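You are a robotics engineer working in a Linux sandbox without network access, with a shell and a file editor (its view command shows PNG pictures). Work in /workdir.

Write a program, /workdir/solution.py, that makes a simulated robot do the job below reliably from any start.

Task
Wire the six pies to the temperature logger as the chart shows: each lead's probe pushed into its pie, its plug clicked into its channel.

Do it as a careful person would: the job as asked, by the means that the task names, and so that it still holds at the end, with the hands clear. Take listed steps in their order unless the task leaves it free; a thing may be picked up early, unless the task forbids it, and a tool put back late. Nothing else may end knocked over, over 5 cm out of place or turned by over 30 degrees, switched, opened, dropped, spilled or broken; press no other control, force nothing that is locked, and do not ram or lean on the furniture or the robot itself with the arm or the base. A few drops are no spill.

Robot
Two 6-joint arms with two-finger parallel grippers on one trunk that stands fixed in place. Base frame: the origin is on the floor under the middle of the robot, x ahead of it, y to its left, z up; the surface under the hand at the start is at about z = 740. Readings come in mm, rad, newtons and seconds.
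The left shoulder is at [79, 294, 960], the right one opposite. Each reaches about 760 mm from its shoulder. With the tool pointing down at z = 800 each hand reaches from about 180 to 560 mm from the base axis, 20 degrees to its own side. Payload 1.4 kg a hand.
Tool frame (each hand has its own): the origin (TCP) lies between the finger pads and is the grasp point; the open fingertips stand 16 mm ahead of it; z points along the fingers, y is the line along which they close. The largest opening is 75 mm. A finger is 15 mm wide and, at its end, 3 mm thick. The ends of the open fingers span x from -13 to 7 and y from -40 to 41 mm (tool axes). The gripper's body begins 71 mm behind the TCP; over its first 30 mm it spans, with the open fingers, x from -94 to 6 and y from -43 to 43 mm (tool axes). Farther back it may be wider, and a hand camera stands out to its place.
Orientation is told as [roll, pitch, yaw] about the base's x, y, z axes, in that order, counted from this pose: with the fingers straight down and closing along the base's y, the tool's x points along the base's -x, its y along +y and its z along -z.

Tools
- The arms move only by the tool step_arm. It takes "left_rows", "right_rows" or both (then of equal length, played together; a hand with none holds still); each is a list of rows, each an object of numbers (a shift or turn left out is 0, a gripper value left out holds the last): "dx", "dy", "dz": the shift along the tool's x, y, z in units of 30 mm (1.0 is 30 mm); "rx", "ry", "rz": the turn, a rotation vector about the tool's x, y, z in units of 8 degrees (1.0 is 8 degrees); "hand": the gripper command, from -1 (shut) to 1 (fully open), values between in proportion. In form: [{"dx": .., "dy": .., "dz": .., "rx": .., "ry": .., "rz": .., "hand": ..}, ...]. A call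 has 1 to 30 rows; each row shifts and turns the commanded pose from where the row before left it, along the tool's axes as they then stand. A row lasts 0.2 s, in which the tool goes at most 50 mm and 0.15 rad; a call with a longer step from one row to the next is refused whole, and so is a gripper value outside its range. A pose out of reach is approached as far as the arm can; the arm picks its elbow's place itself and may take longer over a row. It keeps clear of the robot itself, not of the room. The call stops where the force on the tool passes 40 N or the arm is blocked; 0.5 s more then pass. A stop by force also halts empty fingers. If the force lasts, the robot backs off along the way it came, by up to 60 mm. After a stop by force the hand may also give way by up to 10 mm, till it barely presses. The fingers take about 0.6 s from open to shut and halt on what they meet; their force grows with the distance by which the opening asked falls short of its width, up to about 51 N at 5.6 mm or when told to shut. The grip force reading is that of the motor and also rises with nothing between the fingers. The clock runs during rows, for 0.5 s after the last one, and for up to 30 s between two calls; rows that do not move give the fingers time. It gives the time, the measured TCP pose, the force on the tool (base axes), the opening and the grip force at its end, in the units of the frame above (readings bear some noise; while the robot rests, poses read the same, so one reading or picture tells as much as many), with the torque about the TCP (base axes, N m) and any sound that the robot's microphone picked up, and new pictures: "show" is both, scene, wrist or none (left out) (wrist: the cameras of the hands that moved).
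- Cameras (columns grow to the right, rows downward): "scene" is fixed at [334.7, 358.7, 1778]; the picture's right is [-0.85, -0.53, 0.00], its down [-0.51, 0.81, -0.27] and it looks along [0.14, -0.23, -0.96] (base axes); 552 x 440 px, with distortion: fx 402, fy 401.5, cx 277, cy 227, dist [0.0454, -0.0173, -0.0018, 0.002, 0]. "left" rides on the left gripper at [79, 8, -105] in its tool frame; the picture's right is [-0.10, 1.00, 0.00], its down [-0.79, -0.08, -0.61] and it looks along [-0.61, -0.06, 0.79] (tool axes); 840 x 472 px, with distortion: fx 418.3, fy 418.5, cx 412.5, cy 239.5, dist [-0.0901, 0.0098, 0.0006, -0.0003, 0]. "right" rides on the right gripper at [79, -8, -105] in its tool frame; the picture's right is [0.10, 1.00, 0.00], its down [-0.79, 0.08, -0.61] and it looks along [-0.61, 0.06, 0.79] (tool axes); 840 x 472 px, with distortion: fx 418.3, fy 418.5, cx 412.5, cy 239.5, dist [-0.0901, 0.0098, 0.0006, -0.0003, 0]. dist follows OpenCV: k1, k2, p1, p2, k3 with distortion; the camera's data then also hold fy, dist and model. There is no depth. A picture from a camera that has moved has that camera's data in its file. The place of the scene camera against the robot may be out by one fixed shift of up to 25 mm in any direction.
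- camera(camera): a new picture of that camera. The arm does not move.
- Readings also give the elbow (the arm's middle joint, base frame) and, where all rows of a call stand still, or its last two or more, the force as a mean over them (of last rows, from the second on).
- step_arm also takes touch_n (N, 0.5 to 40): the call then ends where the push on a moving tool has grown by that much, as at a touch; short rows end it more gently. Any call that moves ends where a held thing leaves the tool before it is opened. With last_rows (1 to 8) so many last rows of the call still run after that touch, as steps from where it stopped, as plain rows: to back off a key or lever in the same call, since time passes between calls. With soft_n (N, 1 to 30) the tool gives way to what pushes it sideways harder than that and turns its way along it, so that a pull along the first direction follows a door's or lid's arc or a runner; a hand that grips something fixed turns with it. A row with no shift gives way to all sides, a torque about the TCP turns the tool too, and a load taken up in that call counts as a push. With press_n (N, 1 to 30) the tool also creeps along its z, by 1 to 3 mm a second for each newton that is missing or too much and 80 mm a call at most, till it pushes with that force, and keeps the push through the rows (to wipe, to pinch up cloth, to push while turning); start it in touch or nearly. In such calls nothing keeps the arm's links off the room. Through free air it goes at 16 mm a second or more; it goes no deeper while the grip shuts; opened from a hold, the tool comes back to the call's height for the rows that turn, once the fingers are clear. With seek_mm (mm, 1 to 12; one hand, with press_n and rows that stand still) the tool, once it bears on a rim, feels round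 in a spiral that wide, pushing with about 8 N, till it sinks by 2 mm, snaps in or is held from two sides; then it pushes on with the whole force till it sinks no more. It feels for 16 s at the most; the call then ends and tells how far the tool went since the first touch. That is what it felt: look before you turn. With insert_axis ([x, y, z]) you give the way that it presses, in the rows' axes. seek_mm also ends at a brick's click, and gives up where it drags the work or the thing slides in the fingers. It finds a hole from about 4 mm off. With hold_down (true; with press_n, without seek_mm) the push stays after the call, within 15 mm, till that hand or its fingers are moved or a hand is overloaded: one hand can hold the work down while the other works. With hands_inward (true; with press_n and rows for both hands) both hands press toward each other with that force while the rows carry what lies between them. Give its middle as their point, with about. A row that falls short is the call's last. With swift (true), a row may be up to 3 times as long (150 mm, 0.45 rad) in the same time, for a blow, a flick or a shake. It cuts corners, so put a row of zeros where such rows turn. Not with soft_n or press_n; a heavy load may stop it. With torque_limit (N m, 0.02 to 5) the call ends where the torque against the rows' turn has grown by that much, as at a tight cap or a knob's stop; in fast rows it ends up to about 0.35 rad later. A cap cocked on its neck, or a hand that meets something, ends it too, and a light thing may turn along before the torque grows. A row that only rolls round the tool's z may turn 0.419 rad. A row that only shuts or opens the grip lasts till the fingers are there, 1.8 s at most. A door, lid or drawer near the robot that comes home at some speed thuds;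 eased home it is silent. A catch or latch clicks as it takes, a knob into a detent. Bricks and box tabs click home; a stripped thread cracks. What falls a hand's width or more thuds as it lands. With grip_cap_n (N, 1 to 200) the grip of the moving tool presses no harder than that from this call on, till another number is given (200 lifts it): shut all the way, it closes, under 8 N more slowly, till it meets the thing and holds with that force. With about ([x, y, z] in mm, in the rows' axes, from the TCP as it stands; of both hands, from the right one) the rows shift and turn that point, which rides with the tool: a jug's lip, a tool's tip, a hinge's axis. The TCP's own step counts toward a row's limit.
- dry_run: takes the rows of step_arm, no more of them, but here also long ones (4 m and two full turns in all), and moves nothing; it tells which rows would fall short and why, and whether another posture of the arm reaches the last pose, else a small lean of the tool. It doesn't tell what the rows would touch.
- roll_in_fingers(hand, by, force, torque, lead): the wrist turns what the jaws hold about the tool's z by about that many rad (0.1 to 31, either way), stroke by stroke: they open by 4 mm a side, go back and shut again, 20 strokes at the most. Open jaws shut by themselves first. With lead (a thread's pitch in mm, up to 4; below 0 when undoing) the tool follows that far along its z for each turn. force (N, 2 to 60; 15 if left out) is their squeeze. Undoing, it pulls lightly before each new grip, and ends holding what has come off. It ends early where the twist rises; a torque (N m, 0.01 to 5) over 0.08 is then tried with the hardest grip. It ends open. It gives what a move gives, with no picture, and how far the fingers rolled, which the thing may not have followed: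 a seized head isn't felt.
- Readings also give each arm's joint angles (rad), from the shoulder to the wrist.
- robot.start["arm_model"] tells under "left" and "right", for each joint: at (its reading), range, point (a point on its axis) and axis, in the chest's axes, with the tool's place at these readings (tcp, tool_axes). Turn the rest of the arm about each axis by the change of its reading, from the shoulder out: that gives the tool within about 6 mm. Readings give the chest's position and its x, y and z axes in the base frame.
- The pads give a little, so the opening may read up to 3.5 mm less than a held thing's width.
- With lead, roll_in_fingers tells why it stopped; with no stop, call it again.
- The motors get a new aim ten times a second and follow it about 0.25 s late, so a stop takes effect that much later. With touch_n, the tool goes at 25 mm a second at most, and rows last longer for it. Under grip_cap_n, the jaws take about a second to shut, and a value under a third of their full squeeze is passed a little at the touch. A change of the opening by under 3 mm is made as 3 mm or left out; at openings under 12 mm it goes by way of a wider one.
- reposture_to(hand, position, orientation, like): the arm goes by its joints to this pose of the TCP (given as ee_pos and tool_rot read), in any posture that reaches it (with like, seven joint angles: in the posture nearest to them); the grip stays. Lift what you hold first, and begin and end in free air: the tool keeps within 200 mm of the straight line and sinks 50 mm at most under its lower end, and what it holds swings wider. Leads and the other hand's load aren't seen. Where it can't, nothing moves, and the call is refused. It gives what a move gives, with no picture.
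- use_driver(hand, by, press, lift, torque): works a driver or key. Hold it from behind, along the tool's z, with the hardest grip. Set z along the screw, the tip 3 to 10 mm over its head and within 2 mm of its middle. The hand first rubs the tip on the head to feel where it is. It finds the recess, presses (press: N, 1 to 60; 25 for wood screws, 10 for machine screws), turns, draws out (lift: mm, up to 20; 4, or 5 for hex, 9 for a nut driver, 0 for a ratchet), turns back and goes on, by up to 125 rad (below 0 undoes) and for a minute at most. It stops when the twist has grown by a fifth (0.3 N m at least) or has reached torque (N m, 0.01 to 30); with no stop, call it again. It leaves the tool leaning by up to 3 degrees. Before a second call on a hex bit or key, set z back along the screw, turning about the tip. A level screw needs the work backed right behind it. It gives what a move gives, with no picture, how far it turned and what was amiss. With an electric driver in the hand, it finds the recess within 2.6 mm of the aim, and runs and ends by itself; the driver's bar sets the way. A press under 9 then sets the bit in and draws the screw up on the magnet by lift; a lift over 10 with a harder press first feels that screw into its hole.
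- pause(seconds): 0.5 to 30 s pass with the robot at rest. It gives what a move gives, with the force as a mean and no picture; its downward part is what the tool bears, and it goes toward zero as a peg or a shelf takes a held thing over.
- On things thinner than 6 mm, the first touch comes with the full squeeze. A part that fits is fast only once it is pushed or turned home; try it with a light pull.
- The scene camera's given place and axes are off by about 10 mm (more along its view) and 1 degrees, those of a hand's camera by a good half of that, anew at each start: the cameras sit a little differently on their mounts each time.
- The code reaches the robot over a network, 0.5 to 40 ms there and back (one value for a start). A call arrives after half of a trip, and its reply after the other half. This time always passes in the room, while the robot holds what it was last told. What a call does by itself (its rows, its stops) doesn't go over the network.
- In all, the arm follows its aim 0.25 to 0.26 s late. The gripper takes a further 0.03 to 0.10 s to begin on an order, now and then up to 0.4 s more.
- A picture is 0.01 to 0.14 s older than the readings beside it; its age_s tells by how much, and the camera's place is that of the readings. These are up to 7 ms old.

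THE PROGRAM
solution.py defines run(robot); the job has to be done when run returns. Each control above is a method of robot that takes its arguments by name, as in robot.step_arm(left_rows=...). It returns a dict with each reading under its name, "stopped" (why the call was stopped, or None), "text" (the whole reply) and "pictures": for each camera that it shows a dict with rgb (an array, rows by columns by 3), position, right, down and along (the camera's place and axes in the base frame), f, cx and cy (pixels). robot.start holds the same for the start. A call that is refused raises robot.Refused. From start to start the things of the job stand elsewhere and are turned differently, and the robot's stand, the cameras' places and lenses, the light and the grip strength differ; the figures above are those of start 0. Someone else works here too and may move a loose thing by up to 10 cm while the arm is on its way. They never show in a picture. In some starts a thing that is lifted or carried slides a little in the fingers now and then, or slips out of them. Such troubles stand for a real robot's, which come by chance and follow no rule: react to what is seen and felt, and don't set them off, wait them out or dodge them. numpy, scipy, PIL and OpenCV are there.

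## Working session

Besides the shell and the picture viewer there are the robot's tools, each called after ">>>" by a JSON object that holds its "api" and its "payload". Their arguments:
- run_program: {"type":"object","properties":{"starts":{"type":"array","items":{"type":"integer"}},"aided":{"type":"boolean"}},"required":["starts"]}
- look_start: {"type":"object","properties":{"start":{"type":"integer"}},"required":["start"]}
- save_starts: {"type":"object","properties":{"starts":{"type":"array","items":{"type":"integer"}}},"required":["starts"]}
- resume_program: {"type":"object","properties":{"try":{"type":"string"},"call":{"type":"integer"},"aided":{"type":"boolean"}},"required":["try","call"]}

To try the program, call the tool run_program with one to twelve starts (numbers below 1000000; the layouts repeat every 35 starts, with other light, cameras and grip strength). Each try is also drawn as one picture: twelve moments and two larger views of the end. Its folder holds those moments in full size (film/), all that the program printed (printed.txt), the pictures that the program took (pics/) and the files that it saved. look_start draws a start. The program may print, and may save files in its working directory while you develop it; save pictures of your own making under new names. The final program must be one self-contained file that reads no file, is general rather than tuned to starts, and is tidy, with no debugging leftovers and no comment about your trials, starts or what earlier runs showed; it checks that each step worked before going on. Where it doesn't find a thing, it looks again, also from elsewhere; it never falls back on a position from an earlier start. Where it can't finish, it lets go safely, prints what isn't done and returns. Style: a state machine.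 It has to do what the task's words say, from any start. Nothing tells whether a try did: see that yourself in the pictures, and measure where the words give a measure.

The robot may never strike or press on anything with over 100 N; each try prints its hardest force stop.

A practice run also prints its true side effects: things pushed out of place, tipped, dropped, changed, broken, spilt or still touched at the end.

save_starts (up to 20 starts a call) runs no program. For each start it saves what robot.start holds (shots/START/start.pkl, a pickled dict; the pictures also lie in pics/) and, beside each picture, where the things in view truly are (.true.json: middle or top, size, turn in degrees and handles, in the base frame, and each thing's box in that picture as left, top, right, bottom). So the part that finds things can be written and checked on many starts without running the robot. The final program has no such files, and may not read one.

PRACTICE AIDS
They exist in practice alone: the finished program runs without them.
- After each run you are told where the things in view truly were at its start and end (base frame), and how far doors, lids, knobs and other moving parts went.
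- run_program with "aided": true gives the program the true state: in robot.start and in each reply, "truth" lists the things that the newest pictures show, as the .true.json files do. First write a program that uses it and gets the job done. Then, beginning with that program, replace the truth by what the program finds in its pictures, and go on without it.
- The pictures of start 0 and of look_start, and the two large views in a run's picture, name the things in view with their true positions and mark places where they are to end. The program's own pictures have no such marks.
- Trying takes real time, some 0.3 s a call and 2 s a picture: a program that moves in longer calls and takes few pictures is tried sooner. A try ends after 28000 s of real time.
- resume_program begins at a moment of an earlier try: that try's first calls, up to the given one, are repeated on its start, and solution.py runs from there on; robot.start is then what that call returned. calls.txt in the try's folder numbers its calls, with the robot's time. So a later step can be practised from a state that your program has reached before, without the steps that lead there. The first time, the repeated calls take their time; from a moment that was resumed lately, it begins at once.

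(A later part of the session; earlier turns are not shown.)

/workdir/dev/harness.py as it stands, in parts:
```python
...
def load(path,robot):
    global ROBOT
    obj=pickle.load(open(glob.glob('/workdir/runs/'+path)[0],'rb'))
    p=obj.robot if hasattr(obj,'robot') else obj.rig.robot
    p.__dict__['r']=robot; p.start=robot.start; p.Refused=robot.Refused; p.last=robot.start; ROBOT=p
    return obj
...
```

```bash
cd /workdir; cat dev/p5*.py dev/p6*.py
```

```text
# ---------------------------------------------------------------- finding and picking up an end

GRIP = np.array([-.4, 0, 16 - BODY_RADIUS])      # where the axis of a held end passes between the pads
LIGHT_GRIP, FULL_GRIP = 3, 200
RELEASE_OPENING = 22
SEEMS_FARTHER = 2.0                              # by how much blur makes a held end look too far from the camera


def holding(arm):
    return 8.5 < arm.width < 13.5


def hand_points(width):
    """Points all over a gripper and its camera, in the tool frame."""
    parts = hand_parts(width) + [box_corners((58, -25, -130), (100, 25, -90))]
    share = np.linspace(0, .5, 4)[:, None, None, None]
    points = np.vstack([(share * part[:, None] + (1 - share) * part[None]).reshape(-1, 3) for part in parts])
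    return points[np.unique(np.round(points / 4), axis=0, return_index=True)[1]]


def hand_clearance(rig, p, R, opening):
    return rig.clearance(p[..., None, :] + hand_points(opening) @ inverse(R)).min(-1)


def ends_in_view(rig, arm, colour, kinds, middle, half):
    furniture = [placed(box_corners(low, high), pose, 0) for pose, low, high in rig.boxes()]
    view = arm.look()
    ends = lying_ends(Sight(view, colour, furniture + own_hand(view)), kinds, middle, half)
    H.log("ends", colour, *[f"| {e.kind} {e.middle} {heading(-e.axis):.0f} q{e.quality:.2f} s{e.score:.2f} l{e.lead:.2f} f{e.filled:.2f} {e.sure}" for e in ends])  # dev
    H.draw(view, ends, "ends", sc=1)  # dev
    return ends


def seek(rig, arm, colour, kinds, hint):
    """Look the table over, beginning at hint, for an end of the first of the kinds that still lie on it."""
    places = [np.array([x, rig.tin[1] + arm.side * y, AXIS_Z]) for x, y in
              ((370, 220), (380, 340), (490, 270), (270, 280), (470, 420), (300, 420), (250, 180), (540, 180))]
    places.sort(key=lambda place: norm(place - hint) + 1e3 * (norm(place - hint) < 60))
    doubtful = []
    for place in [hint] + places:
        arm.move(viewpoint(arm, place, 330, 0, 0, ahead=3), opening=FULL_OPENING)
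        ends = ends_in_view(rig, arm, colour, kinds, place, (200, 250))
        for end in sorted(ends, key=lambda end: end.kind != kinds[0])[:2]:
            if end.kind == kinds[0] or not end.sure:
                arm.move(viewpoint(arm, end.middle, 280, np.clip(heading(-end.axis), -60, 60), 0, ahead=9))
                for close in ends_in_view(rig, arm, colour, kinds, end.middle, (75, 75)):
                    if close.kind == kinds[0] and close.score > .7:
                        alike = [other for other in doubtful if norm(other.tip - close.tip) < 12]
                        if close.sure or len(alike) > 1:
                            return close
                        doubtful.append(close)
    if not doubtful:
        raise Trouble("the %s %s is not found" % (colour, kinds[0]))
    return max(doubtful, key=lambda end: end.score + end.lead)


def grasp_pose(end, tilt, roll, height=0.0, aside=0.0):
    R = rot(np.multiply.outer(np.radians(roll), end.axis)) @ leaning(heading(-end.axis), tilt)
    return end.grip + R @ ([0, aside, -height] - GRIP), R


def plan_grasp(rig, arm, end):
    """Tilt and roll with which the hand reaches a lying end clear of tin and logger; None if there are none."""
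    leans = np.array(list(itertools.product((0, 8, 16, 24, -10), (0, 7, -7, 14, -14, 20, -20))), float)
    tilt, roll = leans.T
    room = np.minimum(*(arm.room(*grasp_pose(end, tilt, roll, height)) for height in (-8, 50)))
    gap = hand_clearance(rig, *grasp_pose(end, tilt, roll), 22)
    cost = np.abs(roll) + .4 * np.abs(tilt) + 5 * np.maximum(0, 5 - gap) + 200 * np.maximum(0, .1 - room) + 1e3 * (room < .01)
    for k in np.argsort(cost)[:12]:
        H.log("grasp plan", leans[k], f"gap {gap[k]:.0f} room {room[k]:.2f} cost {cost[k]:.0f}")  # dev
        if cost[k] < 100 and arm.reaches(*(grasp_pose(end, *leans[k], height) for height in (50, -12))):
            return leans[k]
    return None


def refit(view, colour, end, spans, table=None):
    """A lying end as a new picture shows it, and that picture's Sight; table is its height, once it has been felt."""
    sight = Sight(view, colour, own_hand(view))
    lying = end.kind, view.on_plane(view.project(end.middle), (table or TABLE_Z) + BODY_RADIUS), heading(end.axis)
    place = level_end(*lying)
    found = sight.refine(place, sight.search(place, spans)[0], np.full(3, 9.0))
    was_pitched = end.axis[2] < 0
    if found.quality < .82 and (was_pitched or table is None):
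        place = pitched_end(*lying, view.pos)
        pitched = sight.refine(place, sight.search(place, spans + (2,))[0], np.full(4, 9.0))
        H.log(f"level q{found.quality:.2f} pitched {-pitched.axis[2] * 57:.0f} q{pitched.quality:.2f}")  # dev
        if pitched.axis[2] < -.12 and pitched.quality > found.quality + (.03 if was_pitched else .08):
            found = pitched
    H.log("refit", found.middle - end.middle, f"{heading(-found.axis):.1f} q{found.quality:.2f} seen{found.seen:.2f}")  # dev
    H.draw(view, [found], "refit", 100)  # dev
    if found.quality < .25:
        raise Trouble("the %s %s has moved" % (colour, end.kind))
    return found, sight


def bare_beside(sight, end):
    """How far the table is bare on either side of the place where a lying end is gripped."""
    across, reaches = np.arange(7.5, 19), []
    for sign in (-1, 1):
        points = end.grip + np.arange(-5, 8)[:, None, None] * end.axis + sign * across[:, None] * np.cross(end.axis, UP)
        points[..., 2] = TABLE_Z + 3
        clutter = sight.view.sample(points, (1 - sight.bare) * sight.shown)[0].mean(0)
        reaches.append(across[np.argmax(np.r_[clutter[:-1] > .3, True])])
    return np.array(reaches)


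def in_hand(view, colour, held, spans, spread, trust=0.0, known=None):
    """The held end, in the tool frame, as its hand's camera shows it.

    Its size tells its distance only roughly, so that gets the given trust. For the rest the end
    keeps its expected distance or, if a known direction is given, its expected place along that."""
    view = in_tool_frame(view)
    sight, place = Sight(view, colour, own_hand(view)), near_held(held)
    found = sight.refine(place, sight.search(place, spans)[0], np.array(spread))
    H.draw(view, [found], "hand", 100)  # dev
    if not holding(view) or found.quality < .2:
        raise Trouble("the %s %s is not in the fingers" % (colour, held.kind))
    ray = unit(found.tip - view.pos)
    known = ray if known is None else known
    farther = (found.grip - held.grip) @ known / (ray @ known)
    found.front = found.front - ray * ((1 - trust) * farther + trust * SEEMS_FARTHER)
    H.log("in hand", found.grip, f"swing {swing_of(found):.1f} skew {found.axis[1] * 57:.1f} farther {farther:.1f} q{found.quality:.2f} seen{found.seen:.2f} w{view.width} needle {sight.needle(found, 17, 30):.2f}")  # dev
    return found


def in_hand_again(view, colour, held):
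    """The held end as a new picture shows it, unless that shows it less clearly than an earlier one did."""
    found = in_hand(view, colour, held, (4, 2, 1, 0, 1), (4, 2.5, 2, .7, 2), trust=.3)
    held.quality -= .02
    return found if found.quality > held.quality - .05 else held


def lower_to_table(arm, p, R, depths):
    """Go down along the fingers past a pose until they bear on the table; its height by the arm's reckoning."""
    for depth in depths:
        arm.nudge(p + depth * R[:, 2], R, free=depth < 0)
        if depth > 0 and arm.pose[0][2] - p[2] + depth > 2 and arm.force[2] > 1.5:
            break
    p, R = arm.pose
    return p[2] + np.min(np.vstack(hand_parts(arm.width)[:2]) @ R[2])


def approach(rig, arm, colour, end):
    """Bring the hand over a lying end; the end, the hand's lean, and how far the table is bare beside it."""
    lean = plan_grasp(rig, arm, end)
    if lean is None:
        raise Trouble("the %s %s lies where the hand cannot take it" % (colour, end.kind))
    p, R = grasp_pose(end, *lean, 50)
    above = np.r_[p[:2], max(p[2], arm.pose[0][2] - 25)]
    arm.move(*(nearest_in_reach(arm, point, R, (p, R)) for point in (above, p + 14 * end.axis)), opening=34)
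    end, sight = refit(arm.look(), colour, end, (8, 8, 2))
    return end, lean, bare_beside(sight, end)


def pick(arm, colour, end, lean, bare):
    """Take a lying end by the rear of its body; the end in the tool frame."""
    gaps = np.clip(bare - 5, 4.5, 11)
    gaps = np.maximum(gaps, np.minimum(bare - 5, 20 - gaps[::-1]))
    aside, slack = (gaps[1] - gaps[0]) / 2, np.clip(gaps.min() - 7, 1.5, 3)
    over = lambda height: grasp_pose(end, *lean, height, aside)
    lifted = lambda: end.grip[2] - end.middle[2] + end.raised
    H.log("landing", bare, gaps)  # dev
    arm.move(over(14), step=15, opening=max(gaps.sum(), 14))
    end = refit(arm.look(), colour, end, (3, 3, 1))[0]
    arm.nudge(*over(9))
    depths = (-3, 3, 7, 11)
    for again in (True, True, False):
        table = lower_to_table(arm, *over(-lifted()), depths)
        end = refit(arm.look(), colour, end, (4, 4, 1), table)[0]
        p, R = arm.pose
        miss = (end.grip - p) @ R - GRIP + [0, aside, 0]
        H.log("at table", miss, f"table {table:.1f} lifted {lifted():.1f}")  # dev
        if not again or lifted() > 3 or abs(miss[0]) < 1.5 and abs(miss[1]) < slack + 1:
            break
        arm.nudge(*over(2 + max(miss[2], 0)), free=False)
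        depths = (3, 7)
    if lifted() > 3:
        arm.settle(*over(0), tolerance=1.2, rounds=2)
    p, R = arm.pose
    arm.stay(opening=0, grip_cap_n=FULL_GRIP)
    H.log("gripped", arm.width)  # dev
    if not holding(arm):
        raise Trouble("the fingers did not close on the %s %s alone" % (colour, end.kind))
    arm.move(over(20), nearest_in_reach(arm, p + 90 * UP, R, home_pose(arm)), step=20)
    axis = unit(end.axis @ R * [1, 0, 1])
    held = End(end.kind, (end.grip - p) @ R * [1, 0, 1] + GRIP_TO_FRONT[end.kind] * axis, axis)
    return in_hand(arm.look(), colour, held, (6, 0, 1, 0, 1), (9, 2, 2, .5, 2), known=unit(np.cross(axis, [0, 1, 0])))


def set_down(rig, arm, held, near):
    """Lay the held end on open table near a place, letting it swing level about its tip in a light grip."""
    spots = near * [1, 1, 0] + np.array([[x, arm.side * y, TABLE_Z] for x in range(-60, 121, 30) for y in range(-60, 121, 30)])
    cost = norm(spots - near) + 4 * np.maximum(75 - rig.clearance(spots), 0) + 4 * np.maximum(rig.tin[0] - 30 - spots[:, 0], 0)
    spot = spots[cost.argmin()]
    tilts = np.clip(swing_of(held) - 90, -15, 0) + np.arange(0, 41, 10)
    Rs = leaning(heading(spot - arm.base) / 2, tilts)
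    k = np.argmax(np.minimum(arm.room(spot + 90 * UP, Rs), arm.room(spot, Rs)) > .04)
    R, level = Rs[k], swung(held, 90 + tilts[k])
    tip = spot + R @ (level.tip - level.grip)
    p = tip - R @ held.tip
    above = nearest_in_reach(arm, np.r_[p[:2], 900], R, home_pose(arm))
    arm.move(above, (np.r_[p[:2], max(p[2], TABLE_Z + 16) + 20], R))
    arm.stay(opening=0, grip_cap_n=LIGHT_GRIP)
    for share in np.linspace(0, 1, 6):
        end = swung(held, swing_of(held) + share * (swing_of(level) - swing_of(held)))
        p = tip - R @ end.tip
        arm.nudge(np.r_[p[:2], max(p[2], TABLE_Z + 16)], R, free=False)
        if arm.force[2] > 9:
            break
    arm.relax()
    arm.stay(2, opening=RELEASE_OPENING)
    arm.move((arm.pose[0] + 30 * UP, R), above, step=25)


# ---------------------------------------------------------------- swinging an end in the fingers
#
# An end is picked up crosswise to the fingers, but it goes in upright. The other hand's
# fingertip swings it in a light grip; its swing is the angle from the fingers to its pin.

PUSHING_EDGE = np.array([6.0, 0, 5])     # the point of the shut fingers that bears on the pin
LEVER = 8.0                              # how far ahead of the body it bears
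FACING = 50                              # the swing at which the pin lies flat on those fingers


def swing_of(held):
    return np.degrees(np.arctan2(held.axis[..., 0], held.axis[..., 2]))


def swung(held, swing):
    axis = about_y(swing) @ UP
    return End(held.kind, held.grip + GRIP_TO_FRONT[held.kind] * axis, axis)


def pusher_pose(holder, meeting, held, swing, lead=0.0, back=0.0):
    """Pose of the other hand whose fingers hold the pin at a swing; lead is added along its push."""
    push, along = about_y(FACING) @ [-1, 0, 0], np.array([0.0, holder.side, 0])
    R = np.c_[push, np.cross(along, push), along]
    contact = swung(held, swing).front + about_y(swing) @ [PIN_RADIUS[held.kind] - lead, 0, LEVER]
    return meeting[0] + meeting[1] @ (contact - R @ (PUSHING_EDGE + [0, 0, back])), meeting[1] @ R


def plan_meeting(rig, holder, held, tether):
    """A pose of the holding hand, beside the tin, at which both arms have room and the lead stays slack."""
    pusher, s = rig.other(holder), holder.side
    options = np.array(list(itertools.product((-10, -50, 30), (190, 160, 130, 90), (35, 45, 25), (20, 10, 30))), float)
    dx, dy, yaw, tilt = options.T
    p = np.c_[rig.tin[0] + dx, rig.tin[1] + s * dy, np.full(len(dx), 935)]
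    R = rot(np.radians(-20 * s) * about_z(-s * yaw)[..., 0]) @ leaning(-s * yaw, tilt)
    room = holder.room(p, R)
    for swing, lead, back in ((120, 0, 80), (120, 0, 0), (25, 20, 0)):
        room = np.minimum(room, pusher.room(*pusher_pose(holder, (p, R), held, swing, lead, back)))
    cost = np.abs(options - options[0]) @ [3e-4, 4e-4, 6e-4, 6e-4] - np.minimum(room, .2)
    if tether is not None:
        cost += .003 * np.maximum(norm(p - tether) - 290, 0)
    best = cost.argmin()
    H.log("meeting", options[best], f"room {room[best]:.2f}")  # dev
    return p[best], R[best]


def watch(holder, colour, held, shift, least, most):
    """The held end as the other hand's camera sees it, within shift of its place and between two swings."""
    view = holder.rig.other(holder).look()
    p, R = holder.pose
    view.pos, view.R = (view.pos - p) @ R, R.T @ view.R
    sight, place = Sight(view, colour, back=13), near_held(swung(held, (least + most) / 2))
    x = 2 * sight.search(lambda x: place(2 * x), (shift // 2, shift // 2, 0, int(most - least) // 8 + 1, 0))[0]
    x = x + sight.search(lambda dx: place(x + dx), (2, 2, 0, 3, 0))[0]
    found = sight.refine(place, x, np.array([20, 20, .5, 50, .3]))
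    H.log("watch", found.grip, f"swing {swing_of(found):.1f} q{found.quality:.2f} seen{found.seen:.2f} w{holder.width}")  # dev
    H.draw(view, [found], "watch", 90, 1)  # dev
    if found.quality < .25 or not holding(holder):
        raise Trouble("the held %s %s is not seen from the side" % (colour, held.kind))
    return found


def loosen(arm):
    for _ in range(3):
        arm.stay(opening=0, grip_cap_n=LIGHT_GRIP)
        if arm.squeeze < 13:
            return
        arm.stay(2, opening=0, grip_cap_n=FULL_GRIP)
    raise Trouble("the grip does not loosen")


def meet(rig, holder, held, tether):
    """Bring the held end and the other hand's shut fingers near each other."""
    pusher = rig.other(holder)
    meeting = plan_meeting(rig, holder, held, tether)
    p, R = holder.pose
    raised = nearest_in_reach(holder, np.r_[p[:2], max(p[2], 890)], R, meeting)
    waiting = pusher_pose(holder, meeting, held, 120, back=130)
    rig.drive({holder: holder.path([raised, meeting]),
               pusher: pusher.path([nearest_in_reach(pusher, *waiting, pusher_pose(holder, meeting, held, 120))])}, 0)


def pivot(rig, holder, colour, held, least, wanted, most):
    """Swing the held end toward wanted, till it is under most; the end in the tool frame."""
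    pusher, meeting = rig.other(holder), holder.pose
    swing = swing_of(held)
    pose = lambda end, swing, lead=0, back=0: pusher_pose(holder, meeting, end, swing, lead, back)
    pusher.move(pose(held, swing + 30, back=50), pose(held, swing + 30), step=25)
    seen = first = watch(holder, colour, held, 8, swing - 28, swing + 14)
    swing, lead = swing_of(seen), 8.0
    for _ in range(3):
        pusher.nudge(*pose(first, swing + 8))
        loosen(holder)
        for _ in range(8):
            aim = max(wanted, swing - 35, least + .35 * (swing - least))
            pusher.nudge(*pose(first, aim, lead), free=False)
            seen = watch(holder, colour, seen, 4, aim - 22, swing + 4)
            swing = swing_of(seen)
            lever = ((pusher.pose[0] + pusher.pose[1] @ PUSHING_EDGE - holder.pose[0]) @ holder.pose[1] - seen.front) @ seen.axis  # dev
            H.log(f"aim {aim:.0f} lead {lead:.1f} lever {lever:.1f} slid", seen.grip - first.grip, pusher.force, holder.squeeze)  # dev
            if swing < min(wanted + 5, most):
                break
            lead += np.clip(.6 * np.radians(swing - aim) * GRIP_TO_FRONT[held.kind], -7, 6)
        holder.stay(opening=0, grip_cap_n=FULL_GRIP)
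        pusher.nudge(*pose(first, swing + 25), free=False)
        seen = watch(holder, colour, seen, 4, swing - 8, swing + 12)
        swing = swing_of(seen)
        if swing < most + 1.5:
            break
    slid = (seen.grip - first.grip) * [1, 0, .5]
    return swung(End(held.kind, held.front + slid, held.axis), swing)


def part(rig, holder):
    """Take the other hand away from the held end and home."""
    pusher = rig.other(holder)
    p, R = pusher.pose
    pusher.move(nearest_in_reach(pusher, p - 70 * R[:, 2] + 15 * UP, R, home_pose(pusher)), home_pose(pusher))
```

```bash
cd /workdir; cat dev/harness.py; cat dev/x2.py; cat solution.py; cat dev/st4.py
```

```text
# development only: logging proxy + checkpoints
import pickle, time, glob, os, json
import numpy as np
np.set_printoptions(precision=1,suppress=True,linewidth=200)
class Proxy:
    def __init__(s,robot):
        s.__dict__['r']=robot; s.start=robot.start; s.Refused=robot.Refused; s.n=0; s.t=robot.start['t']; s.last=robot.start; s.truth={}; s.npic=0
        s.note(robot.start)
    def note(s,o):
        for t in o.get('truth',[]): s.truth[t['name']]=t
    def __getstate__(s): return dict(n=s.n,t=s.t,truth=s.truth,npic=s.npic)
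    def __setstate__(s,d): s.__dict__.update(d)
    def __getattr__(s,name):
        if name.startswith('_') or name=='r': raise AttributeError(name)
        def f(**k):
            o=getattr(s.r,name)(**k); s.n+=1; s.note(o)
            if 't' in o: s.t=o['t']; s.last=o
            with open('trace.txt','a') as fh:
                extra=[l for l in o['text'].split('\n') if not l.startswith(('left','right','chest','t:'))]
                kk={a:(len(b) if a.endswith('rows') else b) for a,b in k.items()}
                hs=[h for h in('left','right') if h+'_rows' in k and h+'_ee_pos' in o]
                print(s.n,s.t,name,kk,*[f"{o[h+'_ee_pos']} F{o[h+'_force']} w{o[h+'_width']} g{o[h+'_gripper_force']}" for h in hs],*extra if name!='camera' else [],file=fh)
            return o
        return f
ROBOT=None
def log(*a):
    with open('log.txt','a') as fh: print(f'[{ROBOT.n} {ROBOT.t:.0f}]',*a,file=fh)
def wrap(robot):
    global ROBOT; ROBOT=Proxy(robot); return ROBOT
def save(obj,tag):
    os.makedirs('ck',exist_ok=True)
    for a in getattr(obj,'rig',obj).arms:
        for v in a.sightings: v.rgb=np.zeros((1,1,3),np.uint8)
    pickle.dump(obj,open(f'ck/{ROBOT.n}_{tag}.pkl','wb')); log('checkpoint',tag)
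def load(path,robot):
    global ROBOT
    obj=pickle.load(open(glob.glob('/workdir/runs/'+path)[0],'rb'))
    p=obj.robot if hasattr(obj,'robot') else obj.rig.robot
    p.__dict__['r']=robot; p.start=robot.start; p.Refused=robot.Refused; p.last=robot.start; ROBOT=p
    return obj
def draw(view,ends,name=None,crop=None,sc=2,pts=()):
    import cv2, core
    im=(255*(view.rgb[...,::-1]/255.)**.7).astype(np.uint8)
    im=cv2.resize(im,None,fx=sc,fy=sc,interpolation=cv2.INTER_CUBIC)
    P=lambda p:tuple(np.round((view.project(p)+.5)*sc*8-4).astype(int).tolist())
    for e,col in zip(ends,[(0,255,255),(255,0,255),(255,255,0),(0,0,255)]*3):
        L=core.BODY_LENGTH[e.kind]
        for s,t in [(0,5.5),(0,-5.5),(-L,5.5),(-L,-5.5),(-L/2,5.5),(-L/2,-5.5),(0,0),(core.PIN_LENGTH[e.kind],0)]:
            cv2.circle(im,P(e.strip(view,np.array(float(s)),np.array(float(t)))),12,col,-1,cv2.LINE_AA,3)
    for p in pts: cv2.circle(im,P(p),12,(0,255,0),-1,cv2.LINE_AA,3)
    if crop:
        c=(view.project(ends[0].front if len(ends) else pts[0])*sc).astype(int); h=crop*sc
        im=cv2.copyMakeBorder(im,h,h,h,h,0); c=np.clip(c,0,np.array(view.rgb.shape[1::-1])*sc); im=im[c[1]:c[1]+2*h,c[0]:c[0]+2*h]
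    if name: os.makedirs('dbg',exist_ok=True); cv2.imwrite(f'dbg/{ROBOT.n:04d}_{name}.png',im)
    return im

def seen(view):
    import copy
    v=copy.copy(view); del v.rgb; v.arm=view.arm.name; v.mount=view.arm.camera_mount; v.n=ROBOT.n; v.tag=TAG
    v.truth=ROBOT.last.get('truth'); v.tin,v.logger=view.arm.rig.tin,view.arm.rig.logger
    with open('views.pkl','ab') as fh: pickle.dump(v,fh)
TAG=''
def truth_end(colour,kind):
    t=ROBOT.truth.get(f'{colour} {kind}')
    return t and (t['centre'],t.get('yaw',0)+90,t.get('tilt'))

def record(name,item):
    with open(name+'.pkl','ab') as fh: pickle.dump((ROBOT.n,item),fh)
def records(path):
    with open(path,'rb') as fh:
        while True:
            try: yield pickle.load(fh)
            except EOFError: return
STOP=None
def state(job):
    global TAG
    t=job.task; TAG=f"{t.colour}_{t.kind}_{job.state}" if t and job.state!='choose' else job.state
    tr=t and ROBOT.truth.get(f'{t.colour} {t.kind}')
    log('STATE',TAG,f'cpu{time.process_time():.0f}',*((tr['centre'],tr.get('tilt')) if tr and job.state in('choose','approach','recover') else ()))
    if job.state!='survey':
        os.makedirs('ck',exist_ok=True); pickle.dump(job,open(f'ck/{ROBOT.n}_{TAG}.pkl','wb'))
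    if STOP and STOP(job): job.state='finish'
import sys; sys.path.insert(0,'/workdir/dev')
from core import *
import harness as H
def trials(job,n,index=None,seed=0):
    rig,arm,task=job.rig,job.arm,job.task
    index=task.hole if index is None else index
    held=job.held
    if not hasattr(held,'quality'): held.quality=0
    rng=np.random.default_rng(seed)
    for i in range(n):
        t0=H.ROBOT.t; rig.snapped=False
        H.log('TRIAL',i,index)
        held,ok=enter(rig,arm,task.colour,held,index,job.hole,job.stance)
        arm.look(); tr=H.ROBOT.truth.get(f'{task.colour} {task.kind}')
        H.log('RESULT',ok,f'{H.ROBOT.t-t0:.0f}s',tr and tr['centre'],tr and tr.get('tilt'),rig.snapped)
        arm.relax(); draw_out(arm)
        arm.move(upright_pose(held,job.hole+[*rng.normal(0,8,2),45],job.stance),upright_pose(held,job.hole+26*UP,job.stance))
    job.held=held
import sys; sys.path.insert(0,'/workdir/dev')
from x2 import *
def run(robot):
    job=H.load('027_start35/ck/97_black_probe_enter.pkl',robot)
    trials(job,6)
import re,sys,glob,collections
c=collections.Counter()
for d in sorted(glob.glob(f'runs/{sys.argv[1]}_start*'),key=lambda s:int(s.split('start')[1])):
    L=open(d+'/log.txt').read().split('\n')
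    for i,l in enumerate(L):
        if 'STATE' in l and '_enter' in l:
            j=i+1; T=[]
            while 'STATE' not in L[j]:
                if ' touch ' in L[j]: T.append(L[j].split(']')[0][1:].split()[0]+':'+re.sub(r'\s+',' ',L[j].split('touch')[1].split(']')[0]))
                j+=1
            c[l.split()[3].split('_')[1],len(T),'push' in L[j]]+=1
            if len(T)>2: print(d[-2:],l.split()[3],'push' in L[j],*T)
print(sorted(c.items()))
```

```bash
cd /workdir; ls runs | tail -20; grep -n -A32 "STATE.*enter" runs/027_start47/log.txt | cut -c1-200 | sed -n 1,75p
```

```text
025_start5
025_start6
025_start7
025_start8
025_start9
026_start3
027_start35
027_start41
027_start45
027_start46
027_start47
027_start48
027_start50
027_start51
027_start56
027_start61
027_start62
027_start69
028_start35
029_start35
48:[105 100] STATE black_probe_enter cpu10
49-[106 102] nudge right asked 14.0 left [ 0.2  1.8 -0.1] F [-1.6 -0.3  0.3]
50-[107 102] in hand [0.9 0.2 9.8] swing 30.3 skew 0.5 farther 3.6 q0.66 seen0.74 w10.3 needle 1.00
51-[107 102] holes 1 {0: [0.5, 1.6], 1: [0.9, 1.3], 3: [0.2, -0.2]}
52-[108 103] nudge right asked 10.1 left [-0.2  0.5  3.5] F [0.9 0.1 0.1]
53-[109 104] nudge right asked 3.5 left [-1.4  0.  -2.5] F [0.  0.9 3.2]
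54-[109 104] touch [ 1.3 -0.1 -0.5] [0.  0.9 3.2]
55-[111 106] stir 9.7 [ 0.2 -1.5 -9.4] [-4.7 -3.5 -0.9]
56-[113 107] sink 16.5 [ 0.3  0.3 -6.8] [-0.7 -0.8  2.4]
57-[113 107] STATE black_probe_push cpu11
58-[115 108] press 4 depth 19.6 [ 0.3 -0.2 -3.1] [-2.3 -0.6  5.2] None False
59-[117 109] press 8 depth 20.5 [-0.3 -0.4 -4.1] [0.7 1.2 7.5] None False
60-[119 110] press 12 depth 35.1 [ -2.3  -1.6 -18.9] [-0.1  0.2  6.3] None True
61-[121 112] press 16 depth 38.1 [ -3.4  -1.  -21.9] [ 1.   0.7 16.9] None True
62-[123 113] press 4 depth 33.8 [ -0.4  -0.6 -17. ] [-0.4 -0.4  6.5] None True
63-[124 114] press 0 depth 32.0 [  0.3  -1.1 -15.2] [-1.5 -1.  -3.3] None True
64-[124 114] STATE black_probe_release cpu11
65-[129 119] STATE choose cpu11 [481.0, 38.0, 798.0] 0
66-[129 119] STATE black_plug_seek cpu11
67-[131 120] ends black | plug [ 533.4 -212.7  745.9] 81 q0.72 s1.10 l0.56 f1.00 True
68-[133 124] ends black | plug [ 537.8 -215.9  745.9] 93 q0.85 s1.23 l0.69 f1.00 True
69-[133 124] STATE black_plug_approach cpu12 [543.0, -211.0, 748.0] 78
70-[133 124] grasp plan [0. 0.] gap 19 room 0.35 cost 0
71-[136 126] level q0.61 pitched 32 q0.59
72-[136 126] refit [-9.2  4.9  0. ] 102.3 q0.61 seen1.00
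73-[136 126] STATE black_plug_pick cpu12
74-[136 126] landing [18.5  7.5] [13.5  4.5]
75-[138 127] level q0.69 pitched 1 q0.68
76-[138 127] refit [-3.5  1.   0. ] 98.7 q0.69 seen0.83
77-[139 128] nudge right asked 8.8 left [ 0.4  0.1 -0.4] F [ 0.5 -0.4  0.6]
78-[140 129] nudge right asked 6.4 left [-0.7  1.4 -0.4] F [-0.9  0.4 -0.8]
79-[141 130] nudge right asked 6.6 left [-0.5  0.  -5.7] F [ 1.1 -0.1  4.9]
80-[142 130] refit [3.9 1.2 2.6] 101.8 q0.70 seen0.98
--
113:[171 163] STATE black_plug_enter cpu15
114-[172 164] nudge right asked 15.1 left [-0.3 -0.  10.1] F [-6.6 -3.7 -0.7]
115-[173 164] in hand [-2.2  0.2 12.5] swing 44.0 skew -0.1 farther 3.4 q0.84 seen0.69 w10.3 needle 0.00
116-[173 164] holes 7 {7: [-9.3, 3.6], 8: [-8.7, 4.1]}
117-[174 166] nudge right asked 5.1 left [-1.7 -0.1  1.7] F [ 5.8  3.9 -0.2]
118-[175 166] nudge right asked 1.8 left [-0.5 -0.6  1.3] F [0.  0.2 0.4]
119-[176 167] nudge right asked 4.7 left [-3.6 -1.1 -3.8] F [ 1.   1.5 -0.1]
120-[176 167] touch [4.1 1.5 0.9] [ 1.   1.5 -0.1]
121-[178 170] stir 0.9 [ 0.9  1.3 -1.8] [ 0.1 -1.   3.9]
122-[180 172] stir 1.8 [ 0.9 -0.3 -2.7] [-3.7 -2.9  4.3]
123-[182 173] nudge right asked 8.0 left [1.  2.  2.5] F [-5.1 -4.1 -1.4]
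124-[183 174] nudge right asked 9.8 left [-0.2  1.1 -0.2] F [-1.4 -1.7  0.8]
125-[184 174] in hand [-2.3  0.2 12.7] swing 44.3 skew -0.1 farther 3.1 q0.83 seen0.69 w10.3 needle 0.00
126-[184 174] holes 7 {}
127-[185 175] nudge right asked 9.5 left [-0.5  0.1 -0.1] F [ 0.7 -0.1  1.1]
128-[186 176] nudge right asked 7.1 left [-1.4 -1.2 -4.4] F [2.5 2.6 1. ]
129-[186 176] touch [1.8 1.5 1.6] [2.5 2.6 1. ]
130-[188 178] stir 0.7 [ 0.2  0.4 -2.1] [2.4 1.5 4.4]
131-[190 181] stir 0.0 [ 0.5 -0.7 -2. ] [5.8 4.5 5.6]
132-[192 182] nudge right asked 8.0 left [0.7 2.6 4.7] F [-0.1  0.2 -1. ]
133-[193 183] nudge right asked 10.4 left [-0.6  1.4  1.6] F [-1.4 -0.8 -2.1]
134-[194 183] in hand [-2.2  0.2 12.8] swing 44.7 skew -0.1 farther 2.8 q0.82 seen0.69 w10.3 needle 0.00
135-[194 183] holes 7 {}
136-[195 184] nudge right asked 7.5 left [ 1.1 -1.4  2.4] F [ 8.8  6.4 -0.9]
137-[196 185] nudge right asked 2.3 left [-1.5  3.   1.6] F [ 0.9  1.1 -0.8]
138-[197 186] nudge right asked 5.5 left [-2.8 -1.8 -2.6] F [1.8 1.6 0.2]
139-[197 186] touch [ 3.2  2.3 -0.2] [1.8 1.6 0.2]
140-[199 188] stir 2.4 [ 2.1 -1.2 -2.2] [0.4 0.3 3.5]
141-[201 190] sink 5.7 [-0.7 -0.3 -3.5] [ 0.7 -0.1 12. ]
142-[203 191] sink 6.2 [-0.4  0.  -0.4] [-0.8 -0.6 10. ]
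143-[203 191] STATE black_plug_push cpu15
144-[205 192] press 12 depth 7.4 [-1.   0.3 -1.3] [ 1.6  0.8 13.7] None False
145-[207 193] press 16 depth 10.3 [-2.4  0.6 -4.2] [-0.9 -0.4 17.5] None False
--
217:[300 286] STATE black_plug_enter cpu19
218-[301 287] nudge right asked 19.1 left [-1.5  1.4  5.6] F [1.1 1.4 0.5]
219-[302 287] in hand [1.6 0.2 7.3] swing 50.1 skew -0.1 farther 0.9 q0.81 seen0.70 w10.3 needle 0.61
220-[302 287] holes 7 {6: [-2.5, -1.5], 7: [-2.0, -0.9], 8: [-1.7, -0.0]}
221-[303 288] nudge right asked 5.6 left [-0.8 -0.8 -2.2] F [1.4 1.1 0. ]
222-[304 289] nudge right asked 9.3 left [-1.7 -1.7 -2.4] F [-0.1 -0.7  1.1]
223-[304 289] touch [ 2.3  2.  -0.5] [-0.1 -0.7  1.1]
```

```bash
cd /workdir; cat dev/t42.py | head -30; python3 dev/t42.py 027 probe | awk 'length<400' | grep -v " 798" | cut -c1-220 | head -20; python3 dev/t42.py 027 plug | grep -v " 807" | cut -c1-220 | head -20; sed -n 1,60p dev/p1_geom.py; grep -n "^[A-Z_, ]* = " dev/p1_geom.py dev/p3_ends.py
```

```text
import re,glob,sys,numpy as np
kind=sys.argv[2]
for d in sorted(glob.glob(f'runs/{sys.argv[1]}_start*')):
    cur=None
    for l in open(d+'/log.txt'):
        m=re.search(r'STATE (\w+)_%s_push'%kind,l)
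        if m: cur=[d[-2:],m[1][:3]]; continue
        if cur is None: continue
        m=re.search(r'press (\S+) depth (\S+)',l)
        if m and float(m[1])>=4: cur.append(f"{float(m[1]):.0f}:{float(m[2]):.0f}"+('*' if l.strip().endswith('True') else '')+('!' if 'stopped' in l else ''))
        if 'STATE choose' in l or 'recover' in l: print(*cur[:15],re.findall(r'(\d+)\.0\] (\d+)',l)); cur=None
35 bla 4:16 8:17 12:29* 16:30* 4:27* [('798', '0')]
35 whi 4:14 8:15 12:18 16:29* 20:31* 10:30* 4:28* [('798', '0')]
35 pur 4:16 8:17 12:29* 16:32* 4:31* [('857', '2')]
41 bla 4:21 8:28 12:35* 16:37* 4:33* [('798', '0')]
41 whi 4:14 8:16 12:19 16:22 20:34* 24:37* 12:33* 4:31* [('798', '0')]
41 pur 4:19 8:22 12:23 16:35* 20:37* 10:35* 4:33* [('858', '1')]
41 gre 4:20 8:23 12:32* 16:34* 4:32* [('798', '0')]
41 blu 4:20 8:22 12:30 16:32* 20:33* 10:32* 4:29* [('802', '0')]
41 red 4:17 8:19 12:20 16:27 20:33* 24:38* 12:32* 4:32* [('798', '1')]
45 bla 4:11 8:12 12:16 16:26 20:39* 24:43* 12:36* 4:33* [('798', '0')]
45 whi 4:20 8:22 12:29 16:36* 20:38* 10:34* 4:33* [('798', '0')]
45 pur 4:16 8:20 12:32 16:36* 20:39* 10:34* 4:32* []
45 gre 4:10 8:10 12:11 16:12 4:10 4:11 8:11 12:12 16:13 4:11 4:13 8:15 12:16 [('798', '1')]
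45 blu 4:13 8:15 12:17 16:21 20:28 24:36* 28:40* 14:34* 4:32* [('798', '1')]
45 red 4:13 8:14 12:16 16:21 20:28 24:34* 28:37* 14:32* 4:30* [('798', '0')]
46 bla 4:20 8:22 12:32 16:35* 20:38* 10:34* 4:32* [('798', '0')]
46 whi 4:16 8:20 12:28 16:34* 20:36* 10:34* 4:33* [('798', '0')]
46 pur 4:17 8:19 12:22 16:34* 20:37* 10:34* 4:32* []
46 gre 4:16 8:18 12:21 16:29 20:34* 24:39* 12:33* 4:32* [('798', '0')]
46 blu 4:12 8:15 12:19 16:22 20:31 24:36 28:39* 32:31*! 4:31* [('801', '1')]
35 bla 12:11 16:15 20:21 24:30* 28:26*! 4:16* [('807', '1')]
35 whi 12:16 16:18 20:20 24:26 28:13! 4:10 12:16 16:21* 20:25* 10:17* 4:15* [('807', '1')]
41 bla 12:14 16:18 20:27* 24:17*! 4:16* [('807', '1')]
41 whi 12:14 16:18 20:25* 24:33* 12:21* 4:18* [('807', '1')]
41 pur 12:14 16:20* 20:24* 10:18* 4:16* [('807', '1')]
41 gre 12:11 16:12 20:20* 24:27* 12:18* 4:16* [('807', '0')]
41 red 12:12 16:17* 20:19* 10:16* 4:14* [('807', '1')]
45 bla 12:16 16:23* 20:28* 10:20* 4:16* [('807', '0')]
45 whi 12:16 16:21* 20:26* 10:19* 4:16* [('807', '1')]
45 pur 12:13 16:15 20:23* 24:31* 12:18* 4:14* []
45 gre 12:16 16:17 20:19 24:25 28:26 32:14! 4:15 12:17 16:19 20:22 24:26 28:27 32:14! [('807', '3')]
45 blu 12:12 16:14 20:17 24:25 28:27* 32:28* 16:18* 4:14* [('810', '2')]
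45 red 12:11 16:14 20:16 24:26* 28:28* 14:19* 4:16* [('807', '0')]
46 bla 12:12 16:15 20:18 24:25* 28:32* 14:22* 4:17* [('807', '1')]
46 whi 12:13 16:16 20:23* 24:29* 12:20* 4:16* [('807', '1')]
46 pur 12:16* 16:17* 4:14* []
46 gre 12:12 16:16* 20:19* 10:15* 4:14* [('807', '1')]
46 blu 12:10 16:10 20:12 24:16 28:20 32:27* 36:15*! 4:16* [('807', '0')]
46 red 12:18* 16:18* 4:16* [('807', '1')]
47 bla 12:7 16:10 20:15 24:23 28:3! 4:4 12:8 16:14 20:17 24:0! 4:4 12:9 16:14 [('820', '15')]
import copy
import itertools

import cv2
import numpy as np
from scipy.optimize import least_squares
from scipy.spatial.transform import Rotation
import harness as H  # dev

# Lengths are in mm, in the base frame unless said otherwise.
TABLE_Z = 740.0
PIE_Z = 791.6                    # height of the pies' holes
SOCKET_Z = PIE_Z + 3.4           # height of the logger's top
PIE_PITCH, SOCKET_PITCH = 82.0, 36.0
PIE_GRID = PIE_PITCH * np.array([[x, y, 0] for x in (.5, -.5) for y in (1, 0, -1)])   # A..F
SOCKET_ROW = SOCKET_PITCH * np.array([[0, 2.5 - i, 0] for i in range(6)])             # 1..6
FINGERTIP = np.array([6.0, 1.5, 15.5])   # corner seen by the hand's camera, y beyond half the opening
FULL_OPENING = 75.0
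UP = np.array([0.0, 0.0, 1.0])
FINGERS_DOWN = np.diag([-1.0, 1.0, -1.0])


# ---------------------------------------------------------------- geometry

def unit(v):
    v = np.asarray(v, float)
    return v / np.maximum(np.linalg.norm(v, axis=-1, keepdims=True), 1e-9)


def norm(v):
    return np.linalg.norm(v, axis=-1)


def rot(w):
    """Rotation matrices of rotation vectors."""
    w = np.asarray(w, float)
    return Rotation.from_rotvec(w.reshape(-1, 3)).as_matrix().reshape(w.shape + (3,))


def rotvec(R):
    return Rotation.from_matrix(R.reshape(-1, 3, 3)).as_rotvec().reshape(R.shape[:-1])


def turn(R, v):
    return (R @ np.asarray(v, float)[..., None])[..., 0]


def inverse(R):
    return np.swapaxes(R, -1, -2)


def orthonormal(columns):
    u, _, v = np.linalg.svd(np.array(columns, float).T)
    return u @ v


def about_z(degrees):
    return rot(np.multiply.outer(np.radians(degrees), UP))


dev/p1_geom.py:11:TABLE_Z = 740.0
dev/p1_geom.py:12:PIE_Z = 791.6                    # height of the pies' holes
dev/p1_geom.py:13:SOCKET_Z = PIE_Z + 3.4           # height of the logger's top
dev/p1_geom.py:14:PIE_PITCH, SOCKET_PITCH = 82.0, 36.0
dev/p1_geom.py:15:PIE_GRID = PIE_PITCH * np.array([[x, y, 0] for x in (.5, -.5) for y in (1, 0, -1)])   # A..F
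dev/p1_geom.py:16:SOCKET_ROW = SOCKET_PITCH * np.array([[0, 2.5 - i, 0] for i in range(6)])             # 1..6
dev/p1_geom.py:17:FINGERTIP = np.array([6.0, 1.5, 15.5])   # corner seen by the hand's camera, y beyond half the opening
dev/p1_geom.py:18:FULL_OPENING = 75.0
dev/p1_geom.py:19:UP = np.array([0.0, 0.0, 1.0])
dev/p1_geom.py:20:FINGERS_DOWN = np.diag([-1.0, 1.0, -1.0])
dev/p1_geom.py:106:        R = np.broadcast_to(np.eye(3), q.shape[:-1] + (3, 3))
dev/p1_geom.py:112:            R = R @ turns[..., k, :, :]
dev/p1_geom.py:138:    MIDDLE = np.array([.5, .5, 1.3, 1.1, 1.57, 0])
dev/p1_geom.py:142:        P, A = self.points, self.axes
dev/p1_geom.py:163:    MEAN = np.concatenate([np.zeros(9), np.zeros(24), [0, 0, .3, .3, 0, 0], [0, .05, 0, .1, .05, .05],
dev/p1_geom.py:165:    SPREAD = np.concatenate([[7, 7, 9, .9, .9, .9, 1.5, 1.5, 1.5], [2] * 6, [.9] * 6, [.3] * 12,
dev/p1_geom.py:217:        K = np.array([[self.focal[0], 0, self.centre[0]], [0, self.focal[1], self.centre[1]], [0, 0, 1]])
dev/p3_ends.py:6:TINTS = {"wood": (0, 0), "crust": (.3, -.35), "grey": (-.17, .36), "red": (.85, .3), "green": (-.9, -.13),
dev/p3_ends.py:8:BODY_RADIUS = 5.9
dev/p3_ends.py:9:BODY_LENGTH = {"plug": 27.6, "probe": 33.6}
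dev/p3_ends.py:10:GRIP_TO_FRONT = {kind: length - 3.2 for kind, length in BODY_LENGTH.items()}
dev/p3_ends.py:11:PIN_LENGTH = {"plug": 14.0, "probe": 32.0}
dev/p3_ends.py:12:PIN_RADIUS = {"plug": 1.75, "probe": 1.5}
dev/p3_ends.py:13:AXIS_Z = TABLE_Z + BODY_RADIUS           # height of the axis of an end that lies on the table
dev/p3_ends.py:106:OUTLINES = {kind: outline_of(kind) for kind in BODY_LENGTH}
```

```bash
cd /workdir; python3 dev/t42.py 027 probe | grep -v "'798'" | grep -v " pur " | cut -c1-160; echo; python3 dev/t42.py 027 plug | grep -v "'807'" | grep -v " pur " | cut -c1-160; python3 - <<'E'
import json,glob
t=json.load(open(glob.glob('/workdir/start0/pics/000_scene.true.json')[0])) if glob.glob('/workdir/start0/pics/000_scene.true.json') else json.load(open(sorted(glob.glob('/workdir/shots/0/pics/*scene.true.json'))[0]))
for x in (t if isinstance(t,list) else t.get('things',t)): print(str(x)[:330])
E
```

```text
41 blu 4:20 8:22 12:30 16:32* 20:33* 10:32* 4:29* [('802', '0')]
46 blu 4:12 8:15 12:19 16:22 20:31 24:36 28:39* 32:31*! 4:31* [('801', '1')]
48 whi 4:10 8:10 12:10 16:11 4:10 4:10 8:10 12:11 16:11 4:10 4:10 8:10 12:11 [('823', '5')]
51 gre 4:12 8:13 12:13 16:14 4:12 4:12 8:13 12:14 16:14 4:13 4:13 8:14 12:14 [('818', '2')]
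62 blu 4:10 8:11 12:12 16:13 4:10 4:10 8:11 12:12 16:14 4:11 4:11 8:12 12:12 [('822', '4')]
62 blu 4:12 8:17 12:22 16:31 20:35 24:40 28:29*! 4:30* [('800', '1')]

45 blu 12:12 16:14 20:17 24:25 28:27* 32:28* 16:18* 4:14* [('810', '2')]
47 bla 12:7 16:10 20:15 24:23 28:3! 4:4 12:8 16:14 20:17 24:0! 4:4 12:9 16:14 [('820', '15')]
48 gre 12:35 16:36 20:36 24:39 28:42 32:34! 4:36 12:57 4:57 12:58 16:58 20:59 24:63 [('762', '34')]
48 gre 12:55 16:56 20:57 24:61 28:66 32:87 36:82! 4:84 12:85 16:86 20:87 24:90 28:91 [('748', '80')]
51 red 12:12 16:13 20:17 24:12*! 4:13* [('810', '2')]
62 gre 12:10 16:13 20:16 24:22 28:26 32:28* 36:13*! 4:13* [('809', '1')]
{'name': 'red lead', 'centre': [533.0, 528.0, 743.0], 'corners': [[437.0, 504.0, 746.0], [448.0, 467.0, 746.0], [613.0, 542.0, 742.0], [604.0, 578.0, 742.0]], 'top_z': 746.0, 'box': [132, 344, 210, 376]}
{'name': 'red probe', 'centre': [405.0, 489.0, 746.0], 'size': [12.0, 12.0, 76.0], 'yaw': -65.0, 'tilt': 90, 'foot_top_z': [740.0, 752.0], 'box': [205, 373, 236, 380]}
{'name': 'red plug', 'centre': [426.0, 457.0, 746.0], 'size': [12.0, 12.0, 52.0], 'yaw': -65.0, 'tilt': 90, 'foot_top_z': [740.0, 752.0], 'box': [210, 356, 231, 364]}
{'name': 'blue lead', 'centre': [609.0, 323.0, 743.0], 'corners': [[507.0, 344.0, 746.0], [681.0, 280.0, 742.0], [692.0, 314.0, 742.0], [527.0, 377.0, 746.0]], 'top_z': 746.0, 'box': [170, 246, 221, 309]}
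{'name': 'blue probe', 'centre': [493.0, 390.0, 746.0], 'size': [12.0, 12.0, 76.0], 'yaw': -112.0, 'tilt': 90, 'foot_top_z': [740.0, 752.0], 'box': [206, 308, 223, 333]}
{'name': 'blue plug', 'centre': [485.0, 353.0, 746.0], 'size': [12.0, 12.0, 52.0], 'yaw': -112.0, 'tilt': 90, 'foot_top_z': [740.0, 752.0], 'box': [219, 302, 232, 320]}
{'name': 'green lead', 'centre': [584.0, 233.0, 743.0], 'corners': [[480.0, 243.0, 746.0], [653.0, 191.0, 742.0], [666.0, 227.0, 742.0], [496.0, 279.0, 746.0]], 'top_z': 746.0, 'box': [197, 225, 252, 284]}
{'name': 'green probe', 'centre': [461.0, 288.0, 746.0], 'size': [12.0, 12.0, 76.0], 'yaw': -106.0, 'tilt': 90, 'foot_top_z': [740.0, 752.0], 'box': [238, 283, 257, 306]}
{'name': 'green plug', 'centre': [457.0, 250.0, 746.0], 'size': [12.0, 12.0, 52.0], 'yaw': -106.0, 'tilt': 90, 'foot_top_z': [740.0, 752.0], 'box': [250, 276, 264, 291]}
{'name': 'black lead', 'centre': [498.0, -160.0, 743.0], 'corners': [[393.0, -156.0, 746.0], [569.0, -198.0, 742.0], [580.0, -161.0, 742.0], [408.0, -120.0, 746.0]], 'top_z': 746.0, 'box': [301, 133, 357, 183]}
{'name': 'black probe', 'centre': [372.0, -112.0, 746.0], 'size': [12.0, 12.0, 76.0], 'yaw': -103.0, 'tilt': 90, 'foot_top_z': [740.0, 752.0], 'box': [345, 182, 366, 201]}
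{'name': 'black plug', 'centre': [370.0, -151.0, 746.0], 'size': [12.0, 12.0, 52.0], 'yaw': -103.0, 'tilt': 90, 'foot_top_z': [740.0, 752.0], 'box': [356, 175, 364, 184]}
{'name': 'white lead', 'centre': [580.0, -225.0, 743.0], 'corners': [[481.0, -218.0, 746.0], [480.0, -257.0, 746.0], [660.0, -237.0, 742.0], [657.0, -199.0, 742.0]], 'top_z': 746.0, 'box': [285, 109, 348, 144]}
{'name': 'white probe', 'centre': [445.0, -223.0, 746.0], 'size': [12.0, 12.0, 76.0], 'yaw': -83.0, 'tilt': 90, 'foot_top_z': [740.0, 752.0], 'box': [341, 142, 359, 151]}
{'name': 'white plug', 'centre': [456.0, -260.0, 746.0], 'size': [12.0, 12.0, 52.0], 'yaw': -83.0, 'tilt': 90, 'foot_top_z': [740.0, 752.0], 'box': [348, 132, 364, 141]}
{'name': 'purple lead', 'centre': [537.0, -385.0, 743.0], 'corners': [[434.0, -374.0, 746.0], [606.0, -428.0, 742.0], [616.0, -384.0, 742.0], [450.0, -339.0, 746.0]], 'top_z': 746.0, 'box': [330, 71, 383, 118]}
```

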